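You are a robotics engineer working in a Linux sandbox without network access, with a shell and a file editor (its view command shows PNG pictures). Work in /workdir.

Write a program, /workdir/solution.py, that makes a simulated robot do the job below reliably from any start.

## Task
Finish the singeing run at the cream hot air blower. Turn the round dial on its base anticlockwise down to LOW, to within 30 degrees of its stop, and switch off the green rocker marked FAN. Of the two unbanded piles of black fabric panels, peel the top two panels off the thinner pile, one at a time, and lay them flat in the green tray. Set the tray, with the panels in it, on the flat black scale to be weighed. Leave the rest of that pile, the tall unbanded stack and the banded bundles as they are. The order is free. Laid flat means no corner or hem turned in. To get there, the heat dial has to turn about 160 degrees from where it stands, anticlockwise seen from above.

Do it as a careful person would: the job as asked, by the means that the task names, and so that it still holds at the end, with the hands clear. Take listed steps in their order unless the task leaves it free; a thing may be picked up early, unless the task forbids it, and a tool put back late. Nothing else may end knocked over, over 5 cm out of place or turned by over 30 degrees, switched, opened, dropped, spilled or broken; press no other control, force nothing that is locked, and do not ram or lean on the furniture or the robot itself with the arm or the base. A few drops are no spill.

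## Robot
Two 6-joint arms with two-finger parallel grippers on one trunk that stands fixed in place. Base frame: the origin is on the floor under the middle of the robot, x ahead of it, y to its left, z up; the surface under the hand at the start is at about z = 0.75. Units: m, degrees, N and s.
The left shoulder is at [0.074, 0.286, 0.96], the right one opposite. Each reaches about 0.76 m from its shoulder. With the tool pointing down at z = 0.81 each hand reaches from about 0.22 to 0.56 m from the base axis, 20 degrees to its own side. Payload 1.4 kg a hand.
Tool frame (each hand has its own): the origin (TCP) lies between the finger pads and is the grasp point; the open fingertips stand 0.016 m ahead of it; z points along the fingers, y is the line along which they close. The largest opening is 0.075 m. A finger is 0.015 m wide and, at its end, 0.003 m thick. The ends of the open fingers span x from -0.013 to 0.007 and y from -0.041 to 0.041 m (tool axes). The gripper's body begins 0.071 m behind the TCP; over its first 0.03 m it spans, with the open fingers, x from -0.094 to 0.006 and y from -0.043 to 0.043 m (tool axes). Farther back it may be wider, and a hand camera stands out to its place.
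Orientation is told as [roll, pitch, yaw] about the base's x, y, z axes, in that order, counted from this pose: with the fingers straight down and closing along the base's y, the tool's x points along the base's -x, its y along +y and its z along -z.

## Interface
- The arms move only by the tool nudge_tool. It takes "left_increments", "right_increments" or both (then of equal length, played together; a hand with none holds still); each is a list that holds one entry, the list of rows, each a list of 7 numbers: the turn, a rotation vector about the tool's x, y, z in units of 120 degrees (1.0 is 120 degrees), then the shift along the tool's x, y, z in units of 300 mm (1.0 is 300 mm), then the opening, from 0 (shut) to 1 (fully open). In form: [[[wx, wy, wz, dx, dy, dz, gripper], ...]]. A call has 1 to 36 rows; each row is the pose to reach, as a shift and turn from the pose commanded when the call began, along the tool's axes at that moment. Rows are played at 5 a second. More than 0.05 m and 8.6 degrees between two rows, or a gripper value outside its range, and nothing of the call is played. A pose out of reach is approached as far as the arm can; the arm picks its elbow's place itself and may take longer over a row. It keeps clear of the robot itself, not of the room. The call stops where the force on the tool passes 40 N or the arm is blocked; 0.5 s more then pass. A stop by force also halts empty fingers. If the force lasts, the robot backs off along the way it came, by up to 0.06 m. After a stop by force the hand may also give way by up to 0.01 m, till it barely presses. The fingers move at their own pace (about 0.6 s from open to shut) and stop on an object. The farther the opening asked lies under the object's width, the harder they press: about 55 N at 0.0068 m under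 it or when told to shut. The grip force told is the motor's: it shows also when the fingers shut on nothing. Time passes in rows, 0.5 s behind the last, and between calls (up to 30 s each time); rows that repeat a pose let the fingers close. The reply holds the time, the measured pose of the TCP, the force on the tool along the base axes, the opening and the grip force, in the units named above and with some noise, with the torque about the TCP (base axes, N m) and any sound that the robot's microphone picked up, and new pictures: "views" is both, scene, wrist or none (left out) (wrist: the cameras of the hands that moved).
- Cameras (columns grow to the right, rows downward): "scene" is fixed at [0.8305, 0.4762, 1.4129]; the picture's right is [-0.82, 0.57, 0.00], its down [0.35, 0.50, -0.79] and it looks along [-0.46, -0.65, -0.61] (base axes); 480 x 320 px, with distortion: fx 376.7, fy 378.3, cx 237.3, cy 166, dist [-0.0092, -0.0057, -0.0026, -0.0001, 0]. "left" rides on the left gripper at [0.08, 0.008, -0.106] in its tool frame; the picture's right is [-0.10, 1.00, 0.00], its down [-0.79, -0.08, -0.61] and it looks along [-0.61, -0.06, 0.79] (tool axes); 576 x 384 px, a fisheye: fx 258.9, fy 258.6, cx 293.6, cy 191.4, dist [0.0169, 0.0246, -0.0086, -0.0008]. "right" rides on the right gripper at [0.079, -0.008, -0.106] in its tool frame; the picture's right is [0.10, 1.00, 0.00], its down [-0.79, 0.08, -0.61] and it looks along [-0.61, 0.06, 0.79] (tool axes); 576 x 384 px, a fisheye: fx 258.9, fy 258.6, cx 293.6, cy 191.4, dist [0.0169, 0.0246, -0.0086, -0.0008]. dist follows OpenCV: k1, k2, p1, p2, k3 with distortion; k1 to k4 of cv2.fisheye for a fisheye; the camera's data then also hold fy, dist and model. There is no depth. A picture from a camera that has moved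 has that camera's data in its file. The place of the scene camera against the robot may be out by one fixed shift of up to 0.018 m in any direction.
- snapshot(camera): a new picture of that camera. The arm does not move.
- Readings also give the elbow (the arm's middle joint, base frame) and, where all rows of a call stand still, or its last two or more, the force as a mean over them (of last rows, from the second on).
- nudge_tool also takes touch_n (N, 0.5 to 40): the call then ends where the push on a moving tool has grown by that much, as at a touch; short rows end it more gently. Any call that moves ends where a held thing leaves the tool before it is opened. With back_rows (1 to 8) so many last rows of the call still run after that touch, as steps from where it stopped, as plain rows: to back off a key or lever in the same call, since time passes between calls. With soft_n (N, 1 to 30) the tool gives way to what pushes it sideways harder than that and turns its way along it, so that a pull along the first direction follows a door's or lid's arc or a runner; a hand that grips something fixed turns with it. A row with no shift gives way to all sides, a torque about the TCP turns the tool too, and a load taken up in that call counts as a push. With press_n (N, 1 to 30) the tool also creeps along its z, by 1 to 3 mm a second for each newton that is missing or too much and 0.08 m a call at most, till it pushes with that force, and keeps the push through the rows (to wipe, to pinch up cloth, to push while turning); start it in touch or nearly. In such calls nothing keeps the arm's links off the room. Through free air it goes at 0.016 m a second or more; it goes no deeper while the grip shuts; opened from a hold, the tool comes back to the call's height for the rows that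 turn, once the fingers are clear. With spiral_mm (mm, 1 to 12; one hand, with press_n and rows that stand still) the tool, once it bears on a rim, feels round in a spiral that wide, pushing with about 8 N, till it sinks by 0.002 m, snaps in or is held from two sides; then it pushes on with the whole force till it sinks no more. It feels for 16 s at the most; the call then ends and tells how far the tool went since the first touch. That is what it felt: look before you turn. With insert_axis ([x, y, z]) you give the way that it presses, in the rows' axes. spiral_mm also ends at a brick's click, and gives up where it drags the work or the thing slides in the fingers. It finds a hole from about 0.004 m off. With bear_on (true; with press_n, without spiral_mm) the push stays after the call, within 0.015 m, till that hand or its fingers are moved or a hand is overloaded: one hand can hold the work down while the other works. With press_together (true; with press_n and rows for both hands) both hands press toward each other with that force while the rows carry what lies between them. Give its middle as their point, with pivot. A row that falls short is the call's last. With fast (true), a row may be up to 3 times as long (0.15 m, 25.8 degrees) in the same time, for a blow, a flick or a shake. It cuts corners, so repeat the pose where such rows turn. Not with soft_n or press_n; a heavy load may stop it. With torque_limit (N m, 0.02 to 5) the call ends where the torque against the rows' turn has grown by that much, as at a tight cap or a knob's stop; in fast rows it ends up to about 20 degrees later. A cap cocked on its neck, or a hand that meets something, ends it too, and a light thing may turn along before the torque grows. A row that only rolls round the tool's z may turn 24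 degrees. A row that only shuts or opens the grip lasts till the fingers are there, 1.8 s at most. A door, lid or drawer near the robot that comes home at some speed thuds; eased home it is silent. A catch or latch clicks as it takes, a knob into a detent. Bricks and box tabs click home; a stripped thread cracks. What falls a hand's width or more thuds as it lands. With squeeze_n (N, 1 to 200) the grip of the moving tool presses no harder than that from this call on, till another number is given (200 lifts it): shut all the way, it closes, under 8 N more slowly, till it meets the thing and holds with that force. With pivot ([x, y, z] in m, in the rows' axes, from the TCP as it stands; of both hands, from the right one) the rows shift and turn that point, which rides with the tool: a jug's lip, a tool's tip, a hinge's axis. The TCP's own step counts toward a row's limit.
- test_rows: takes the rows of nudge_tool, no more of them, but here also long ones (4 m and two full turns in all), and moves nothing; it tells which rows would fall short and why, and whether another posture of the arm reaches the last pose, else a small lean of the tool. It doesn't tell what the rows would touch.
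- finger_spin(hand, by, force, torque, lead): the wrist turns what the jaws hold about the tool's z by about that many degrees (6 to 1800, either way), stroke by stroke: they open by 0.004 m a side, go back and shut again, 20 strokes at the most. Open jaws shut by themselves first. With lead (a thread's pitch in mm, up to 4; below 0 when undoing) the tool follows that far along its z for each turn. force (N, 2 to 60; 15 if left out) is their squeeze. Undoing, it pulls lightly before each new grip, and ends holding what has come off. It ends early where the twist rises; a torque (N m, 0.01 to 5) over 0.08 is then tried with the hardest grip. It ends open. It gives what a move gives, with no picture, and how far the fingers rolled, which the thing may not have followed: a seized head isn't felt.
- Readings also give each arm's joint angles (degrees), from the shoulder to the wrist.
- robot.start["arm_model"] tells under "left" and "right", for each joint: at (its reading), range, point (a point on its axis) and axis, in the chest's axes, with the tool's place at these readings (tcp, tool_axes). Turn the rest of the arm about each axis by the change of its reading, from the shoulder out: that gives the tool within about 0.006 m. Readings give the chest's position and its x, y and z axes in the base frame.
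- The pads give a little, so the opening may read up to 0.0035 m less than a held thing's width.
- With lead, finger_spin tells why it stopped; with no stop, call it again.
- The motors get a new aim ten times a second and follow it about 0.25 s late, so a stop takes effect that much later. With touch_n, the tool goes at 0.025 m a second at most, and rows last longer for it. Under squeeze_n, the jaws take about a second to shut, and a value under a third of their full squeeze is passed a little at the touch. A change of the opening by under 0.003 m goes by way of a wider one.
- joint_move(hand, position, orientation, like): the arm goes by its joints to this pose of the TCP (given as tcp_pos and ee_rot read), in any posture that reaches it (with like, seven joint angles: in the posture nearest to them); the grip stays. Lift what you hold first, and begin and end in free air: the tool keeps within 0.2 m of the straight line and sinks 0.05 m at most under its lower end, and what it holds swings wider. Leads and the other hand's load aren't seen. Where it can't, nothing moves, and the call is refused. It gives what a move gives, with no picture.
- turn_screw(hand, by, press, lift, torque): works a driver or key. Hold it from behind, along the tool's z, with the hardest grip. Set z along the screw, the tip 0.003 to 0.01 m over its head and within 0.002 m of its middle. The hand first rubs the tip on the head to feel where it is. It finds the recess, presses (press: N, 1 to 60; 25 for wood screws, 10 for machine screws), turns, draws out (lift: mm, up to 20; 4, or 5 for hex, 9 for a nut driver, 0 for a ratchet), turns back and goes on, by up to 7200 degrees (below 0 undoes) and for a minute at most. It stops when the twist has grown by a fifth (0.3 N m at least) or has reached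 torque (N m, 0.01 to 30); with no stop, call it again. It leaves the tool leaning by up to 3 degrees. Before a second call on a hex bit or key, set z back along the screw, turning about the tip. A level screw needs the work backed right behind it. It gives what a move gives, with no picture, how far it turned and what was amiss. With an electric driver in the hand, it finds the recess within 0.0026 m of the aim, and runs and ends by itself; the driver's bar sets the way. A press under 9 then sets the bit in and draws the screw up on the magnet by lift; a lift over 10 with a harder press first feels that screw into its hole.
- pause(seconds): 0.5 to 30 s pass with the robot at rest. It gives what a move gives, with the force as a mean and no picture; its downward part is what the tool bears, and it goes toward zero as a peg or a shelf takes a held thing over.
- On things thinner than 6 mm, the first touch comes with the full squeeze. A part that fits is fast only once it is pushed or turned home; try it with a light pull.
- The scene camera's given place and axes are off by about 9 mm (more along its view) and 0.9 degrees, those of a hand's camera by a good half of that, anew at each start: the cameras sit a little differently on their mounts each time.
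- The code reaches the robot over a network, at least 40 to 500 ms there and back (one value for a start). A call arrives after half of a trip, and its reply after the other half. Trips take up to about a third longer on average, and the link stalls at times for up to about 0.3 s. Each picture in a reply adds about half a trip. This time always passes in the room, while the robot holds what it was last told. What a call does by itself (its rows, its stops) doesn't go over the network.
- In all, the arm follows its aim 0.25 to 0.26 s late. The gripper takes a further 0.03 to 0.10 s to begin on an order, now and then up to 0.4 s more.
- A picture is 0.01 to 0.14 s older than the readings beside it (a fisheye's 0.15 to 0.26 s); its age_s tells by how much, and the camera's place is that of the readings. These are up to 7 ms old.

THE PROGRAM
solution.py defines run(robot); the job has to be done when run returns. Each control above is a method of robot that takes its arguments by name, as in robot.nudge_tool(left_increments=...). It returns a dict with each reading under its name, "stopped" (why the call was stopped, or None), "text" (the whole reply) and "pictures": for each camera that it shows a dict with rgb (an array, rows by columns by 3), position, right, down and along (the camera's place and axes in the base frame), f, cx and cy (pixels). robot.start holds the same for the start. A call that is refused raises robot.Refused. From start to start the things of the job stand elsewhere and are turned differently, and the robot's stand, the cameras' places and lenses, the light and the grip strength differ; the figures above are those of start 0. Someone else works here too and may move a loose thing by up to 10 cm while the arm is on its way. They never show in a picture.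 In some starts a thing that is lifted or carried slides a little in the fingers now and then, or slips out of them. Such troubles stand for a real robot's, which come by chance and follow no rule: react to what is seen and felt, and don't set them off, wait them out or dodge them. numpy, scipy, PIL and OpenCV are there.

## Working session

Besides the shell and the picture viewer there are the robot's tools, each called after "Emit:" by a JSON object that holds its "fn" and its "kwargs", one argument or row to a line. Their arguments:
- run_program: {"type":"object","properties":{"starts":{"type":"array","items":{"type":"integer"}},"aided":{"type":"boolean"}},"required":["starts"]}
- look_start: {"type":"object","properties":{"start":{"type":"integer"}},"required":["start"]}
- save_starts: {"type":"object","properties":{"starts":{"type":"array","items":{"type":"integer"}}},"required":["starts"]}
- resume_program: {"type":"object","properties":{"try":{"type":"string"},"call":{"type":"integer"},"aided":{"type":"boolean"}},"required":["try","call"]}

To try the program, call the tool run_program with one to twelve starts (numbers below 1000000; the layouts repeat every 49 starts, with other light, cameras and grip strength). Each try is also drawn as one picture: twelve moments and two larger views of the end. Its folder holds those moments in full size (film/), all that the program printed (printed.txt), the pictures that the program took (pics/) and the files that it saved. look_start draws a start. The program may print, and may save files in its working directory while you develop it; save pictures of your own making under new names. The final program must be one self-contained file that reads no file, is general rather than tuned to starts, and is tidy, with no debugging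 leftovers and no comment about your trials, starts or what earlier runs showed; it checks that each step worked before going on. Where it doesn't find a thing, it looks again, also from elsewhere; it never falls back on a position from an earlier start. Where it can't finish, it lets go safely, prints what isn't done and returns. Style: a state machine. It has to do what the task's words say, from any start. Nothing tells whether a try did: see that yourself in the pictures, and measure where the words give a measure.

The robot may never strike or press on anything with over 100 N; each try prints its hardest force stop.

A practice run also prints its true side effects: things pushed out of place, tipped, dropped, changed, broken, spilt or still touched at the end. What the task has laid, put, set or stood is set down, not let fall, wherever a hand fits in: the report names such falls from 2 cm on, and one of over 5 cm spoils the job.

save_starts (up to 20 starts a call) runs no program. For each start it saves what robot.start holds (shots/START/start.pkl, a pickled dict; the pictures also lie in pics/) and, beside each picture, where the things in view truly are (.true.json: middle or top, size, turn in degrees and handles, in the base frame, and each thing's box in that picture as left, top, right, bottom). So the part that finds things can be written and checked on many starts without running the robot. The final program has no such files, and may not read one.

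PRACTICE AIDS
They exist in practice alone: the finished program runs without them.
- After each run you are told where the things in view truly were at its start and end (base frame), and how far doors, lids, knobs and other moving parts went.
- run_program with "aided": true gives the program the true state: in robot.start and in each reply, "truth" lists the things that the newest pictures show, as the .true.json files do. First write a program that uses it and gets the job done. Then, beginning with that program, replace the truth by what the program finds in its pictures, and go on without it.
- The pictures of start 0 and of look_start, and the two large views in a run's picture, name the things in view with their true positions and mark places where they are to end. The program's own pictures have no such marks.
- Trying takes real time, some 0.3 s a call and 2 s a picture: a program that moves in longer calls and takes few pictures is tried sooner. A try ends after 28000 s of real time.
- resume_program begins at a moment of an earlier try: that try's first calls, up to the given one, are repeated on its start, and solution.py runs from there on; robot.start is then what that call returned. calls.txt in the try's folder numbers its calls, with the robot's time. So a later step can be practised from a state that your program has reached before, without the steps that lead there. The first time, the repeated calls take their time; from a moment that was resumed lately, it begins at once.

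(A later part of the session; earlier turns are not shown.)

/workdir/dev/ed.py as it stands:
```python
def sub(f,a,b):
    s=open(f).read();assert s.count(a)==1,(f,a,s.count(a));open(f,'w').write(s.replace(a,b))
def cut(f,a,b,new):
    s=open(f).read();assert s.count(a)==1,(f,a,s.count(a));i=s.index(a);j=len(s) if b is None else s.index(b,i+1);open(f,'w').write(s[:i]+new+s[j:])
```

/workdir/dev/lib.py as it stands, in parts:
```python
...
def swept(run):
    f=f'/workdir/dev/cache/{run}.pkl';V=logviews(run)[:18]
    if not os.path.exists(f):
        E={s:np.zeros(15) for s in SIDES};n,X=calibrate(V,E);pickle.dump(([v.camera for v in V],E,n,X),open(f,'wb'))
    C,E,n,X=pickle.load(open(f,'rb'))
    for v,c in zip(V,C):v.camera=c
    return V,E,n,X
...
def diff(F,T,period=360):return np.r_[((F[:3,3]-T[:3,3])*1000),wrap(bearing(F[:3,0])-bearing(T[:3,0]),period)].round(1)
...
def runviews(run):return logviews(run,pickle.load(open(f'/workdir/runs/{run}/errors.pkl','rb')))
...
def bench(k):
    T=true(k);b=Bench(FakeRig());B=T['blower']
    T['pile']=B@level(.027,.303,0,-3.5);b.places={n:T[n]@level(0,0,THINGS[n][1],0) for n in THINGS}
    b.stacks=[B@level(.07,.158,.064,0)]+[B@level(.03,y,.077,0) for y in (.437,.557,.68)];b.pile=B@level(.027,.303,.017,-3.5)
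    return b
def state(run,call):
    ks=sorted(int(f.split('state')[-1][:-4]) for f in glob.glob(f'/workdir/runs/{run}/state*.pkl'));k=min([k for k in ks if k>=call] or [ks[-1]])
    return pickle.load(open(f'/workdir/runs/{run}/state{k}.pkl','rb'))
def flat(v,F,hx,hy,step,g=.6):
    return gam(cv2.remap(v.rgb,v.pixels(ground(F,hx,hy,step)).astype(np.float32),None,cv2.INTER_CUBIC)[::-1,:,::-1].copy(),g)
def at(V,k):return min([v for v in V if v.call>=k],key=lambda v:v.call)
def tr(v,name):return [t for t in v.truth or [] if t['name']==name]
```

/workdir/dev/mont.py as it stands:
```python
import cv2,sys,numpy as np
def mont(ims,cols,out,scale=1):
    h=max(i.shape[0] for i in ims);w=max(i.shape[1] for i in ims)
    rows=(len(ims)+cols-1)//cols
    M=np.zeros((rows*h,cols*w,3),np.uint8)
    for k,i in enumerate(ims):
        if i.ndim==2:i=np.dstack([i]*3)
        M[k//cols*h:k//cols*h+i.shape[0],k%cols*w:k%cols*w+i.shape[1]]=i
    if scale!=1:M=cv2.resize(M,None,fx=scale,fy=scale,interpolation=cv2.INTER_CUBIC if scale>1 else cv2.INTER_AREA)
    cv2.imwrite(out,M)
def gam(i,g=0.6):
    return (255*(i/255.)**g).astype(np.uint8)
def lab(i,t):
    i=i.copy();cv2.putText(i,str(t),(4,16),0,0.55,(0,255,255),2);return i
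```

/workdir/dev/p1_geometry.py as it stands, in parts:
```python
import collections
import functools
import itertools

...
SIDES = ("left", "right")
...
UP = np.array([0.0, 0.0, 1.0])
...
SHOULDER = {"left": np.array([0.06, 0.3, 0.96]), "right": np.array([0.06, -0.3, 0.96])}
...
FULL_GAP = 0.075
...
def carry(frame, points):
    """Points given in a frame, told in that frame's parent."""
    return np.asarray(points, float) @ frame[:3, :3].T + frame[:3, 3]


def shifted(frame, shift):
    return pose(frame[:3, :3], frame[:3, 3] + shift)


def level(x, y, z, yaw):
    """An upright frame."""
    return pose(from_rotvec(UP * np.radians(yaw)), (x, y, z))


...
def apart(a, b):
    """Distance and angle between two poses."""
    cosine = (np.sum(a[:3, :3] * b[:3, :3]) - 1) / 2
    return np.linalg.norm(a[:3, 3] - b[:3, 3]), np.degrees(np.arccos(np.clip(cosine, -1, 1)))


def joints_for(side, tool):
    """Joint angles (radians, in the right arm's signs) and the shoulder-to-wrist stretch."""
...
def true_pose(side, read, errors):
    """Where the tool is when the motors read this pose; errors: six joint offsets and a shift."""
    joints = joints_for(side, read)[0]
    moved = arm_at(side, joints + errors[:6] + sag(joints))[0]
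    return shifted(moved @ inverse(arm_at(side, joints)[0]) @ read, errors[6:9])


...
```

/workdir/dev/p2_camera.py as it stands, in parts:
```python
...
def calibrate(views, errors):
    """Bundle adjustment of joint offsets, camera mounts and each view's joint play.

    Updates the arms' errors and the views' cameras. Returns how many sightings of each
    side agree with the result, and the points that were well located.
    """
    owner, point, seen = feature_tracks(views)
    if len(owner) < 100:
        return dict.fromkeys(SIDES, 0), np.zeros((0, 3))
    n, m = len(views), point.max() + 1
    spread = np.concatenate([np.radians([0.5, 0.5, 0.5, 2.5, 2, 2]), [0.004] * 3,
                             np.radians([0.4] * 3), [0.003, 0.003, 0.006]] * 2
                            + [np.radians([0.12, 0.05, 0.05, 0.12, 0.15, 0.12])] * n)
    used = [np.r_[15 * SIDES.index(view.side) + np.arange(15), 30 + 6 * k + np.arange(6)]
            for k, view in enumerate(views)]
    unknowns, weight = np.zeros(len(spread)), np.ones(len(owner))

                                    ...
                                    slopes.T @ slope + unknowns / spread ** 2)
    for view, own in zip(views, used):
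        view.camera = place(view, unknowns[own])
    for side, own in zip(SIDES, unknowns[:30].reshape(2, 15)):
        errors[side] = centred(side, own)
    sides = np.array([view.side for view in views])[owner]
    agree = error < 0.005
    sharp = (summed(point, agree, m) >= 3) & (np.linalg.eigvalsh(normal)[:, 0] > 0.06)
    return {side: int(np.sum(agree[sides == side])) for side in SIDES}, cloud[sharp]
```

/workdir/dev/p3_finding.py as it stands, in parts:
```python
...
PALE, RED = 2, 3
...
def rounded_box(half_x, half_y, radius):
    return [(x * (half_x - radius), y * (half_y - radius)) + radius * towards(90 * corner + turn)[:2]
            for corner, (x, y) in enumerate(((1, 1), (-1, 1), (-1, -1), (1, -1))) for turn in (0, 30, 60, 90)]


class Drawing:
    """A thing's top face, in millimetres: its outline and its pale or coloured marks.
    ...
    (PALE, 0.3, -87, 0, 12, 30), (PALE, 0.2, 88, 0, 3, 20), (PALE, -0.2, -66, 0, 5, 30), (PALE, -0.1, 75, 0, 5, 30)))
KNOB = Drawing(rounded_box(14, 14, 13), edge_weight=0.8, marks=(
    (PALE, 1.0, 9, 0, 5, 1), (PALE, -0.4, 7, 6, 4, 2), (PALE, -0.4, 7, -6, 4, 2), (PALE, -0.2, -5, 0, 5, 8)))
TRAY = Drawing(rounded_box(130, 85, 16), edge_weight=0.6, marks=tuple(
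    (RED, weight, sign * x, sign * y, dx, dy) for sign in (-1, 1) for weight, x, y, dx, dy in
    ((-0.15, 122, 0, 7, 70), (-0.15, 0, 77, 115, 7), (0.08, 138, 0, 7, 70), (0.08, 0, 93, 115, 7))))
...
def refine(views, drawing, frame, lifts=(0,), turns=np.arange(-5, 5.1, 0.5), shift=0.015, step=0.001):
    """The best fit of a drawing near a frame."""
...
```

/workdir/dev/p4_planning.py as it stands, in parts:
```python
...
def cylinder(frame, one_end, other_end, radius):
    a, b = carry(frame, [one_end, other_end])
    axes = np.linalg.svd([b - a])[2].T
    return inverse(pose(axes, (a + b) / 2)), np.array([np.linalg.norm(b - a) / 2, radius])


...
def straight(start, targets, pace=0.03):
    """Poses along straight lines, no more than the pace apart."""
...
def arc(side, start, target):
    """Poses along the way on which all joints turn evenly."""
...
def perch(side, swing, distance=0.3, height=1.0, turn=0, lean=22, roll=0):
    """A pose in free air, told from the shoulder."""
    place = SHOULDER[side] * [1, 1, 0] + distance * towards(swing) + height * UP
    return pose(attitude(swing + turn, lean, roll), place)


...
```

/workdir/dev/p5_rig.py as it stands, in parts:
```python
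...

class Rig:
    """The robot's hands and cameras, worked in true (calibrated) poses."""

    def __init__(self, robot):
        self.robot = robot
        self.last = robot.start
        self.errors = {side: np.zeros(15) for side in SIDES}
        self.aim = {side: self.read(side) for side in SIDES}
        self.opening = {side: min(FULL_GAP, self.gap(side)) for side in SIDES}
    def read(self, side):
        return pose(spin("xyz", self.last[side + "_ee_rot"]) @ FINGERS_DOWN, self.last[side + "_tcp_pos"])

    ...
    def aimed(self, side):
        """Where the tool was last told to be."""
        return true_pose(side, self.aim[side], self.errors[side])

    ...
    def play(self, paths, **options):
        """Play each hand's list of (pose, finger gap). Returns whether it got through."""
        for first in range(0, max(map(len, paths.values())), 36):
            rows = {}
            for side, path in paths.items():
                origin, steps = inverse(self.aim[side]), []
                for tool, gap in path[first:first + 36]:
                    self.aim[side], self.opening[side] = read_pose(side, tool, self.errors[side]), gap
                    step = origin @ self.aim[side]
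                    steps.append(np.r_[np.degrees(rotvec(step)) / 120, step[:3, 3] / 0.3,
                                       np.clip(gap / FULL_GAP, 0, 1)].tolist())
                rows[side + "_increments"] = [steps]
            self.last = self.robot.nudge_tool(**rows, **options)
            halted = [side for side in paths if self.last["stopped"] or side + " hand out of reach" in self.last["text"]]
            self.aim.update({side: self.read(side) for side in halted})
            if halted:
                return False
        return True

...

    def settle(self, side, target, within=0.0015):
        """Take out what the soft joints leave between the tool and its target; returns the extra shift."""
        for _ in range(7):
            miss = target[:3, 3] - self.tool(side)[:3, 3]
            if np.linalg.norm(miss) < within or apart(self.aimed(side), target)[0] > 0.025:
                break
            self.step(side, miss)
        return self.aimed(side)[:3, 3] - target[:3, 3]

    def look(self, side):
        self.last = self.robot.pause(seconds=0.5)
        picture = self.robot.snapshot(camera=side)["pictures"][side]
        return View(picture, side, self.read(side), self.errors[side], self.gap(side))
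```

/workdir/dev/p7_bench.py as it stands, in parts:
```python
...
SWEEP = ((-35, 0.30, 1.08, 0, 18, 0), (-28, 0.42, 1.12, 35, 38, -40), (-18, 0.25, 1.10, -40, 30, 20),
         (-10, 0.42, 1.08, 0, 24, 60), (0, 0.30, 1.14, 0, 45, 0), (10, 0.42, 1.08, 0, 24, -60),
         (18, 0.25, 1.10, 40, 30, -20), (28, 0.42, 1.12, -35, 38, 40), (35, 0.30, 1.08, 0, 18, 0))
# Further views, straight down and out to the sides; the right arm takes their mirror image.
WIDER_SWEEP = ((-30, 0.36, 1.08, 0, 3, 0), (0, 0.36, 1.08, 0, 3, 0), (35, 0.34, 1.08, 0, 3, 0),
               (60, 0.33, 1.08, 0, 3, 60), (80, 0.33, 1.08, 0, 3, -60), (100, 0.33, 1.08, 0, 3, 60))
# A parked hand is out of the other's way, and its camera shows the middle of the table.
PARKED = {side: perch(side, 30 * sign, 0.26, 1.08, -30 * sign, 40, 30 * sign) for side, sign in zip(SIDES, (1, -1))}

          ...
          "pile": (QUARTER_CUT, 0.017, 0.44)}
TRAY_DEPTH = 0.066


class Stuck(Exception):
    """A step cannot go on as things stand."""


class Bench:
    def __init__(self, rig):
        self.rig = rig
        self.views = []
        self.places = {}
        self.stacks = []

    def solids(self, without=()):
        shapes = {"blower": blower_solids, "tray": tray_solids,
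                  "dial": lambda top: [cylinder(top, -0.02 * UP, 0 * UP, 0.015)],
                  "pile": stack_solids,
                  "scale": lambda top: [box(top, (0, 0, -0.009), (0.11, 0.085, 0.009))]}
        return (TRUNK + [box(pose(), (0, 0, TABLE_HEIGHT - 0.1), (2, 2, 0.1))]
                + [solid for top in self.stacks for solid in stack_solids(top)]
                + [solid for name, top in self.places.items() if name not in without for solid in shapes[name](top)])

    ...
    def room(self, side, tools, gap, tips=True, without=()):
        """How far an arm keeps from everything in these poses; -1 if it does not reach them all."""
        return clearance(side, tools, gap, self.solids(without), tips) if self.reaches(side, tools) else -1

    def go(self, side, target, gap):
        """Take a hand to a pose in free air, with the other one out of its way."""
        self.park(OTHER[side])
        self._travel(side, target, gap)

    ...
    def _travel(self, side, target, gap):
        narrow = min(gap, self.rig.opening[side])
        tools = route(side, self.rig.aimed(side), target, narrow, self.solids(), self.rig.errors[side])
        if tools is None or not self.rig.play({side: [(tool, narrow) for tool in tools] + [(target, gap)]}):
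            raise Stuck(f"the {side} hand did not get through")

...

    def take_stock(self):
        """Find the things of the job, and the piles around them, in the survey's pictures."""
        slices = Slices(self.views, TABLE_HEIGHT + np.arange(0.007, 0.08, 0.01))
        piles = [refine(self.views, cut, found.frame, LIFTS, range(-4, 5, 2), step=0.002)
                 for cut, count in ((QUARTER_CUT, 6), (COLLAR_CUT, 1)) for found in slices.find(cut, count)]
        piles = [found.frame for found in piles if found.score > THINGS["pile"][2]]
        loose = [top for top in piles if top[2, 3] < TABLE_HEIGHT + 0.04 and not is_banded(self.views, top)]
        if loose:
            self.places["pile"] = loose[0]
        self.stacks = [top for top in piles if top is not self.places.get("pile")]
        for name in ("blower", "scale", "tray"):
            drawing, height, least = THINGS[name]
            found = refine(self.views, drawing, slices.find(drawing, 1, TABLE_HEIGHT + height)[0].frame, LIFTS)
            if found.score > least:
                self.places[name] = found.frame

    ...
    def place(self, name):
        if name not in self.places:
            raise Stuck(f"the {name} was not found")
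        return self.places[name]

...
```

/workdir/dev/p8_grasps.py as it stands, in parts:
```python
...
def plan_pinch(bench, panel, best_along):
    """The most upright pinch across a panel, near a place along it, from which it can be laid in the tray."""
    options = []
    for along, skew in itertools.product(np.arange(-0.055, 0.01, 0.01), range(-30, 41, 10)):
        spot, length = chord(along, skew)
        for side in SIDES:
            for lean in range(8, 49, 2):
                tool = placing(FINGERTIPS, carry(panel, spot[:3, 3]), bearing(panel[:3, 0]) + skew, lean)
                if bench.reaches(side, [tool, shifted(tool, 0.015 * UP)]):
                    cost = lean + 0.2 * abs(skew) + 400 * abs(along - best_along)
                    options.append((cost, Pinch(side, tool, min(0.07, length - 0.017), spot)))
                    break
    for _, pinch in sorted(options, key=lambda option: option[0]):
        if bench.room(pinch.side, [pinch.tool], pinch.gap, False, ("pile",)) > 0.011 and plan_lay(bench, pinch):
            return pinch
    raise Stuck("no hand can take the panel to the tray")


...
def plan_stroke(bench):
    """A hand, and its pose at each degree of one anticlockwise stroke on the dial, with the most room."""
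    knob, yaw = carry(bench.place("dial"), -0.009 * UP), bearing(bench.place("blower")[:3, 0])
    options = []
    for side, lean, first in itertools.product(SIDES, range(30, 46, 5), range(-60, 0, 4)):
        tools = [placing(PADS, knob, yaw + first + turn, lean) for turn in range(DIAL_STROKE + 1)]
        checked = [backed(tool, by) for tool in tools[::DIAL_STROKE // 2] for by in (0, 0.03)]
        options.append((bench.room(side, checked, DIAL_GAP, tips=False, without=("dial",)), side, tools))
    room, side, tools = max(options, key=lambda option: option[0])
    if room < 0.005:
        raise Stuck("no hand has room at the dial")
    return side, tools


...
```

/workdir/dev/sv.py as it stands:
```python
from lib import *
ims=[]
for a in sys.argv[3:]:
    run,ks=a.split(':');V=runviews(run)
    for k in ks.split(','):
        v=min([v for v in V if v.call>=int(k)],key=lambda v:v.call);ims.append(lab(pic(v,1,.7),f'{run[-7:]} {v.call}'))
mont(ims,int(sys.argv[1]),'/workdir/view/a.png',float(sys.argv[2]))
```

View /workdir/view/a.png

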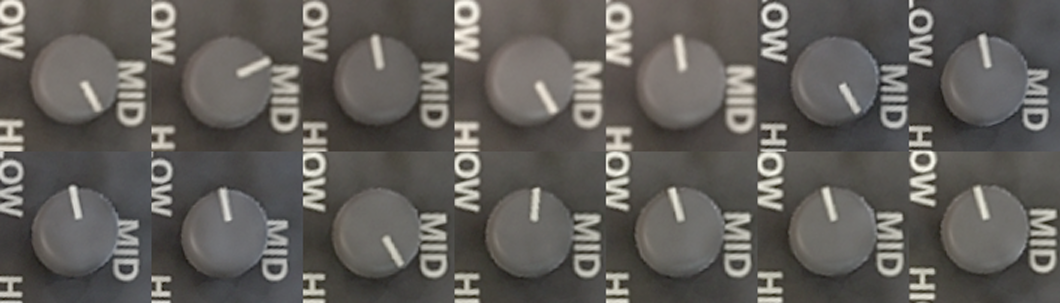

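```bash
cd /workdir/dev; mkdir -p old; cp p[1-9]_*.py old/; python3 - <<'E'
from ed import *
sub('p1_geometry.py','import collections\n','import collections\nimport contextlib\n')
sub('p3_finding.py','KNOB = Drawing(rounded_box(14, 14, 13), edge_weight=0.8, marks=(','ROCKER = Drawing(rounded_box(11, 6.5, 0.5))\nKNOB = Drawing(rounded_box(14, 14, 13), edge_weight=0, marks=(')
# rig
sub('p5_rig.py','class Rig:','class Stuck(Exception):\n    """A step cannot go on as things stand."""\n\n\nclass Rig:')
sub('p5_rig.py','''        """Play each hand's list of (pose, finger gap). Returns whether it got through."""''','''        """Play each hand's list of (pose, finger gap)."""''')
cut('p5_rig.py','            halted = [side for side in paths','    def settle','''            stopped = self.last["stopped"]
            if stopped or "out of reach" in self.last["text"]:
                short = np.array([apart(self.aim[side], self.read(side)) for side in paths])
                for side in paths:
                    self._rest(side)
                if stopped or np.any(short > (0.05, 10)):
                    raise Stuck(stopped or "a pose was out of reach")

    def _rest(self, side):
        """Aim at where the tool stands, since a halt leaves the robot's own aim unknown."""
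        self.aim[side] = self.read(side)
        with contextlib.suppress(self.robot.Refused):
            self.last = self.robot.joint_move(hand=side, position=self.last[side + "_tcp_pos"],
                                              orientation=self.last[side + "_ee_rot"],
                                              like=self.last[side + "_joint angles"])

    def follow(self, side, tools, gap=None, **options):
        self.play({side: [(tool, self.opening[side] if gap is None else gap) for tool in tools]}, **options)

    def move(self, side, *targets, pace=0.03):
        """Go in straight lines through the targets."""
        self.follow(side, straight(self.aimed(side), targets, pace))

    def step(self, side, shift, pace=0.03):
        self.move(side, shifted(self.aimed(side), shift), pace=pace)

    def swing(self, targets):
        """Go by the joints, with open fingers, to where each hand reads its target."""
        arcs = {side: arc(side, self.aimed(side), true_pose(side, target, self.errors[side]))
                for side, target in targets.items()}
        rows = max(map(len, arcs.values()))
        self.play({side: [(tool, FULL_GAP) for tool in tools + tools[-1:] * (rows - len(tools))]
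                   for side, tools in arcs.items()})

    def grip(self, side, gap, squeeze=200, rows=3):
        self.follow(side, [self.aimed(side)] * rows, gap, squeeze_n=squeeze)

''')
# bench
cut('p7_bench.py','class Stuck(Exception)','class Bench','')
cut('p7_bench.py','# Further views, straight','# A parked hand','''# Further views, close to the robot and out to its sides; the right arm takes their mirror image.
WIDER_SWEEP = ((-25, 0.32, 1.02, 0, 15, -90), (0, 0.32, 1.02, 0, 15, 0), (30, 0.32, 1.0, 0, 15, 90),
               (50, 0.32, 1.0, 0, 20, 90), (70, 0.28, 1.0, -40, 15, 45), (90, 0.32, 1.0, 40, 20, 90))
MIRROR = {"left": np.ones(6), "right": np.array([-1, 1, 1, -1, 1, -1])}
''')
sub('p7_bench.py','PARKED = {side: perch(side, 30 * sign, 0.26, 1.08, -30 * sign, 40, 30 * sign) for side, sign in zip(SIDES, (1, -1))}','PARKED = {side: perch(side, *MIRROR[side] * (30, 0.26, 1.08, -30, 40, 30)) for side in SIDES}')
cut('p7_bench.py','        if tools is None or not self.rig.play','    def take_stock','''        if tools is None:
            raise Stuck(f"the {side} hand has no clear way")
        self.rig.play({side: [(tool, narrow) for tool in tools] + [(target, gap)]})

    def _sweep(self):
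        for side in SIDES:
            start = self.rig.aimed(side)[:3, 3]
            out = (start - SHOULDER[side]) * [1, 1, 0]
            if start[2] < 0.97:
                self.rig.step(side, max(0, 0.25 / np.linalg.norm(out) - 1) * out + 0.03 * UP)
                self.rig.step(side, (0.97 - start[2]) * UP)
        for row in SWEEP:
            self.rig.swing({side: perch(side, *row) for side in SIDES})
            self.views += [self.rig.look(side) for side in SIDES]

    def _sweep_wider(self):
        for side, row in itertools.product(SIDES, WIDER_SWEEP):
            tool = perch(side, *MIRROR[side] * row)
            if self.room(side, [tool], FULL_GAP) > 0.03:
                self.go(side, tool, FULL_GAP)
                self.views.append(self.rig.look(side))

    def survey(self):
        """Look round from high up and calibrate both arms by the pictures; the second time, look wider."""
        if self.places:
            self._sweep_wider()
        else:
            self._sweep()
        agreeing = calibrate(self.views, self.rig.errors)
        if min(agreeing.values()) < 250:
            raise Stuck("the pictures do not tell where the hands are")

''')
E
cat > t24.py <<'E'
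from lib import *
for k in (30,15,0):
    b=bench(k)
    for s in SIDES:print(k,s,[(round(b.room(s,[perch(s,*MIRROR[s]*r)],FULL_GAP),3),round(np.degrees(joints_for(s,perch(s,*MIRROR[s]*r))[0][3]))) for r in WIDER_SWEEP])
for f in sorted(glob.glob('/workdir/dev/cache/*.pkl')):
    C,E,n,X=pickle.load(open(f,'rb'));print(f[-14:],n,len(X))
E
python3 t24.py | sed 's/np.float64//g'
```

```text
30 left [((0.173), 68), ((0.148), 71), ((0.155), 63), ((0.145), 57), ((0.134), 69), ((0.165), 65)]
30 right [((0.173), 68), ((0.154), 71), ((0.166), 63), ((0.149), 57), ((0.134), 69), ((0.172), 65)]
15 left [((0.173), 68), ((0.154), 71), ((0.166), 63), ((0.149), 57), ((0.134), 69), ((0.172), 65)]
15 right [((0.173), 68), ((0.154), 71), ((0.068), 63), ((0.065), 57), ((0.09), 69), ((0.121), 65)]
0 left [((0.173), 68), ((0.154), 71), ((0.166), 63), ((0.149), 57), ((0.134), 69), ((0.172), 65)]
0 right [((0.173), 68), ((0.154), 71), ((0.166), 63), ((0.149), 57), ((0.134), 69), ((0.172), 65)]
006_start4.pkl {'left': 1103, 'right': 1079} 439
010_start1.pkl {'left': 1285, 'right': 1553} 522
10_start10.pkl {'left': 966, 'right': 901} 345
10_start13.pkl {'left': 927, 'right': 1009} 363
11_start15.pkl {'left': 2742, 'right': 1945} 86
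11_start18.pkl {'left': 922, 'right': 1088} 415
11_start25.pkl {'left': 903, 'right': 1055} 404
11_start28.pkl {'left': 786, 'right': 1210} 395
11_start30.pkl {'left': 844, 'right': 1229} 316
11_start31.pkl {'left': 985, 'right': 1164} 468
11_start40.pkl {'left': 724, 'right': 1126} 368
011_start6.pkl {'left': 1040, 'right': 1337} 488
12_start15.pkl {'left': 1310, 'right': 1152} 312
16_start30.pkl {'left': 1040, 'right': 1435} 333
```

```bash
cd /workdir/dev; python3 - <<'E'
from ed import *
sub('p2_camera.py','''    Updates the arms' errors and the views' cameras. Returns how many sightings of each
    side agree with the result, and the points that were well located.
''','''    Updates the arms' errors and the views' cameras. Returns how many sightings of
    well-located points agree with the result, for the side that has fewer.
''')
sub('p2_camera.py','''    return {side: int(np.sum(agree[sides == side])) for side in SIDES}, cloud[sharp]''','''    return min(np.sum(agree & sharp[point] & (sides == side)) for side in SIDES)''')
sub('p2_camera.py','        return dict.fromkeys(SIDES, 0), np.zeros((0, 3))','        return 0')
sub('p7_bench.py','''        agreeing = calibrate(self.views, self.rig.errors)
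        if min(agreeing.values()) < 250:''','''        if calibrate(self.views, self.rig.errors) < 200:''')
sub('lib.py','n,X=calibrate(V,E)','n,X=calibrate(V,E),[]')
sub('p7_bench.py','''"dial": lambda top: [cylinder(top, -0.02 * UP, 0 * UP, 0.015)],''','''"dial": lambda top: [cylinder(top, -KNOB_HEIGHT * UP, 0 * UP, 0.015)],''')
sub('p7_bench.py','TRAY_DEPTH = 0.066\n','TRAY_DEPTH = 0.066\nKNOB_HEIGHT = 0.022\n')
sub('p8_grasps.py','carry(bench.place("dial"), -0.009 * UP)','carry(bench.place("dial"), -0.007 * UP)')
sub('p8_grasps.py','min(0.07, length - 0.017)','min(0.066, length - 0.022)')
E
cat > t25.py <<'E'
from lib import *
for run in ('015_start2','015_start9','016_start27','016_start32'):
    V=runviews(run);P0=state(run,46)[1]['tray'];print(run,'survey z',P0[2,3],'scale',state(run,46)[1]['scale'][2,3],'pile',state(run,46)[1]['pile'][2,3])
    M=pickle.load(open(f'/workdir/runs/{run}/marks.pkl','rb'))
    for (a,n),(b,_) in zip(M,M[1:]):
        if n not in('check_tray','check_panels'):continue
        v=[v for v in V if a<=v.call<b][-1];P=state(run,b-1)[1]['tray'];t=time.time()
        f=refine([v],TRAY,P,np.arange(-.024,.025,.003),(-1,0,1),.01,.002);T=tr(v,'green tray')[0]
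        print(' ',n,v.call,v.side,'%.2f'%f.score,'z %.3f'%f.frame[2,3],'true %.3f'%(T['centre'][2]+.035),T['tilt'],(f.frame[:2,3]-T['centre'][:2])*1000,(P[:2,3]-T['centre'][:2])*1000,'%.1fs'%(time.time()-t))
E
python3 t25.py; python3 calls.py 015_start9 l 341 366 t;python3 calls.py 015_start9 r 341 366 t
```

```text
015_start2 survey z 0.8210000000000001 scale 0.769 pile 0.767
  check_panels 49 right 0.81 z 0.818 true 0.820 0 [0.48  2.942] [-1.515  2.803] 0.4s
  check_panels 84 right 0.57 z 0.815 true 0.820 0 [0.5   4.201] [-1.144  0.042] 0.3s
  check_panels 109 right 0.58 z 0.815 true 0.820 0 [0.5   4.201] [-1.144  0.042] 0.3s
  check_panels 156 right 0.57 z 0.818 true 0.820 0 [0.587 3.205] [-1.231  1.039] 0.3s
  check_panels 281 right 0.80 z 0.818 true 0.820 0 [0.711 3.18 ] [-1.284  3.04 ] 0.3s
  check_tray 284 right 0.58 z 0.818 true 0.820 0 [0.851 1.185] [0.851 1.185] 0.3s
  check_tray 311 left 0.68 z 0.839 true 0.838 0 [ 0.5 -1.5] [ 0.5 -1.5] 0.3s
015_start9 survey z 0.8210000000000001 scale 0.769 pile 0.765
  check_panels 49 right 0.92 z 0.821 true 0.820 0 [0.202 5.319] [0.202 5.319] 0.3s
  check_panels 147 right 0.90 z 0.818 true 0.820 0 [1.522 5.826] [1.522 5.826] 0.3s
  check_tray 324 right 0.90 z 0.821 true 0.820 0 [-0.305  6.639] [-0.305  6.639] 0.3s
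  check_tray 332 right 0.87 z 0.818 true 0.820 0 [3.108 5.444] [0.476 4.407] 0.3s
  check_tray 340 right 0.88 z 0.818 true 0.820 0 [1.77  5.625] [0.957 3.798] 0.3s
  check_tray 368 left 0.63 z 0.821 true 0.821 0 [ 0.952 -2.701] [5.5 5. ] 0.3s
016_start27 survey z 0.8190000000000001 scale 0.767 pile 0.765
  check_panels 52 right 0.74 z 0.819 true 0.820 0 [0.999 3.552] [1.052 1.553] 0.3s
  check_panels 110 right 0.74 z 0.819 true 0.820 0 [1.025 2.553] [1.025 2.553] 0.3s
  check_panels 144 right 0.74 z 0.819 true 0.820 0 [1.025 2.553] [1.025 2.553] 0.3s
  check_tray 150 right 0.74 z 0.819 true 0.820 0 [1.052 1.553] [1.052 1.553] 0.3s
  check_tray 200 left 0.69 z 0.837 true 0.838 0 [ 0.  -4.5] [ 2.  -2.5] 0.3s
016_start32 survey z 0.8210000000000001 scale 0.769 pile 0.767
  check_panels 52 right 0.67 z 0.818 true 0.820 0 [ 0.487 -2.457] [-0.481  1.424] 0.3s
  check_panels 88 right 0.68 z 0.812 true 0.820 0 [ 0.968 -8.521] [-0.967 -0.759] 0.3s
  check_panels 123 right 0.67 z 0.818 true 0.820 0 [ 0.487 -2.457] [ 0.003 -0.517] 0.3s
  check_tray 129 right 0.67 z 0.815 true 0.820 0 [ 0.971 -4.398] [-0.481  1.424] 0.3s
  check_tray 174 left 0.65 z 0.833 true 0.838 0 [-3.448 -9.017] [-1.5 -3. ] 0.3s
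342 745s n28 [ 266.1 -100.4  871.7] l5 s0.1 [-3  6 -1] g39.9/0 [0.343, -0.137, 0.785] y-115.0 t0 [0.75, 0.82][0.388, 0.2, 0.768]  
345 749s n7 [ 267.  -106.8  786.5] l5 s0.6 [1 0 2] g39.9/0 [0.343, -0.137, 0.785] y-115.0 t0 [0.75, 0.82][0.388, 0.2, 0.768]  
346 750s n1 [ 268.  -106.7  777.8] l5 s0.6 [ 0 -2  2] g39.9/0 [0.343, -0.137, 0.785] y-115.0 t0 [0.75, 0.82][0.388, 0.2, 0.768]  
347 751s n3 [ 267.2 -106.1  776.5] l5 s0.5 [ 2 -2  1] g2.5/58 [0.343, -0.137, 0.786] y-115.0 t1 [0.75, 0.822][0.388, 0.2, 0.768]  
348 753s n6 [261.2 -94.4 802.4] l4 s-1.6 [-1  2 -2] g2.6/58 [0.337, -0.124, 0.785] y-114.0 t0 [0.75, 0.82][0.388, 0.2, 0.768]  
349 754s n1 [ 266.4 -103.1  821.6] l5 s-0.9 [-6 10 -2] g2.8/58 [0.341, -0.134, 0.804] y-114.0 t1 [0.767, 0.841][0.388, 0.2, 0.768]  
350 754s n1 [ 267.2 -102.8  815.5] l5 s-0.8 [ 1 -1  0] g2.8/58 [0.342, -0.133, 0.798] y-114.0 t1 [0.761, 0.835][0.388, 0.2, 0.768]  
351 755s n1 [265.9 -97.7 808.8] l4 s-1.4 [ 0 -1 -1] g2.8/58 [0.34, -0.128, 0.791] y-114.0 t1 [0.754, 0.827][0.388, 0.2, 0.768]  
352 756s n1 [265.8 -98.3 811.5] l4 s-1.4 [-3  5 -3] g2.8/58 [0.341, -0.129, 0.793] y-114.0 t1 [0.757, 0.83][0.388, 0.2, 0.768]  
355 760s n10 [309.4 -49.  805.9] l4 s-1.5 [ 5 -7 -2] g2.8/58 [0.391, -0.046, 0.789] y-90.0 t1 [0.752, 0.825][0.388, 0.2, 0.768]  
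356 760s n1 [309.1 -47.7 810.8] l4 s-1.5 [ 3 -4 -4] g2.8/58 [0.391, -0.045, 0.793] y-90.0 t1 [0.757, 0.83][0.388, 0.2, 0.768]  
357 763s n10 [316.   31.2 822.5] l12 s0.8 [ 4 -9 -2] g2.8/58 [0.398, 0.024, 0.809] y-94.0 t9 [0.753, 0.866][0.392, 0.235, 0.768]  
358 764s n2 [316.8  66.9 820.7] l12 s2.0 [  3 -11   2] g2.8/58 [0.4, 0.058, 0.81] y-94.0 t10 [0.75, 0.87][0.395, 0.269, 0.768]  
359 766s n10 [319.5 194.7 816.9] l11 s2.1 [ 2 -7  2] g2.6/58 [0.404, 0.187, 0.806] y-94.0 t8 [0.75, 0.863][0.404, 0.398, 0.768]  
360 767s n1 [316.  210.5 815.3] l10 s1.4 [ 5 -6 -2] g2.6/58 [0.401, 0.203, 0.804] y-94.0 t7 [0.75, 0.857][0.404, 0.415, 0.768]  
363 771s n11 [311.  205.7 799. ] l4 s0.9 [-1  2  3] g2.7/58 [0.395, 0.204, 0.787] y-93.0 t2 [0.75, 0.824][0.404, 0.42, 0.768]  
364 772s n2 [307.8 203.6 795.9] l5 s0.1 [0 0 1] g39.4/0 [0.396, 0.204, 0.786] y-93.0 t0 [0.75, 0.822][0.404, 0.42, 0.768]  
365 774s n5 [307.5 203.3 862.7] l4 s-0.4 [ 0  0 -2] g39.4/0 [0.396, 0.204, 0.786] y-93.0 t0 [0.75, 0.822][0.404, 0.42, 0.768]  
341 739s n13 [ 247.9 -487.7 1063.1] l19 s0.2 [ 3 -1  3] g75.1/0 [0.343, -0.137, 0.785] y-115.0 t0 [0.75, 0.82][0.388, 0.2, 0.768]  
```

```bash
cd /workdir/dev; python3 - <<'E'
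from lib import *
for r in ('016_start27','016_start32'):print([(v.call,v.side[0]) for v in runviews(r)[18:]])
E
python3 sv.py 3 0.8 016_start27:171,189,191,200 016_start32:164,174
```

```text
[(49, 'r'), (52, 'r'), (55, 'r'), (70, 'l'), (83, 'l'), (96, 'l'), (98, 'r'), (107, 'r'), (110, 'r'), (113, 'r'), (130, 'l'), (132, 'r'), (141, 'r'), (144, 'r'), (147, 'r'), (150, 'r'), (154, 'l'), (156, 'r'), (161, 'l'), (164, 'l'), (172, 'l'), (176, 'l'), (180, 'l'), (183, 'l'), (187, 'l'), (189, 'l'), (191, 'r'), (197, 'l'), (200, 'l'), (204, 'r'), (241, 'r'), (244, 'r'), (247, 'r'), (260, 'r'), (263, 'r'), (268, 'l'), (270, 'r')]
[(49, 'r'), (52, 'r'), (55, 'r'), (73, 'l'), (75, 'r'), (85, 'r'), (88, 'r'), (91, 'r'), (105, 'l'), (107, 'r'), (120, 'r'), (123, 'r'), (126, 'r'), (129, 'r'), (132, 'l'), (134, 'r'), (139, 'r'), (142, 'r'), (146, 'r'), (149, 'r'), (153, 'r'), (156, 'r'), (160, 'r'), (162, 'l'), (164, 'r'), (171, 'l'), (174, 'l'), (178, 'r'), (222, 'r'), (238, 'r'), (241, 'r'), (244, 'r'), (262, 'r'), (265, 'r'), (270, 'l'), (272, 'r')]
```

View /workdir/view/a.png

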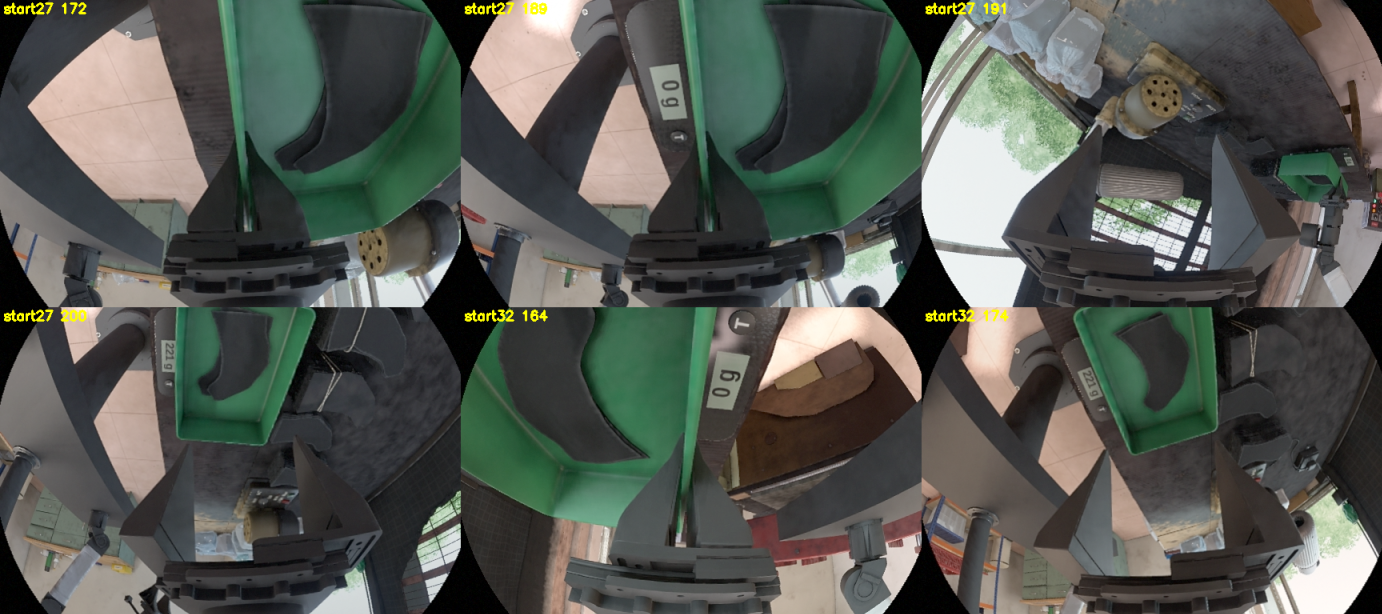

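```bash
cd /workdir/dev; cat > t26.py <<'E'
from lib import *
ims=[]
D=Drawing(rounded_box(14,32,.5),edge_weight=.5,marks=((PALE,.6,0,0,12,30),(PALE,-.2,0,40,12,5),(PALE,-.2,0,-40,12,5)))
for run,k in (('016_start27',200),('016_start32',174),('015_start2',311),('015_start9',368),('016_start27',189),('016_start32',164)):
    V=runviews(run);S=state(run,46)[1]['scale'];v=at(V,k);F=S@level(-.087,0,0,0)
    f=refine([v],D,F);print(run,k,'%.2f'%f.score,diff(f.frame,F),['%.2f'%refine([v],D,F@level(x,y,0,0)).score for x,y in((0,.05),(0,-.05),(0,.09),(0,-.09),(.04,0),(-.04,0))]);ims.append(flat(v,F,40,80,.001))
mont(ims,6,'/workdir/view/a.png',2)
E
python3 t26.py
```

```text
016_start27 200 0.86 [ 0. -3.  0.  0.] ['0.28', '0.29', '0.15', '0.20', '0.24', '0.31']
016_start32 174 0.82 [ 2. -1.  0.  0.] ['0.37', '0.24', '0.20', '0.20', '0.12', '0.39']
015_start2 311 0.50 [-10.  -1.   0.   5.] ['0.18', '0.09', '0.24', '0.25', '0.36', '0.20']
015_start9 368 0.12 [ 15. -15.   0.   5.] ['0.11', '0.15', '0.14', '0.18', '0.32', '0.29']
016_start27 189 0.87 [ 2. -3.  0.  0.] ['0.44', '0.21', '0.14', '0.15', '0.15', '0.59']
016_start32 164 0.82 [0. 5. 0. 0.] ['0.25', '0.29', '0.24', '0.14', '0.16', '0.29']
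```

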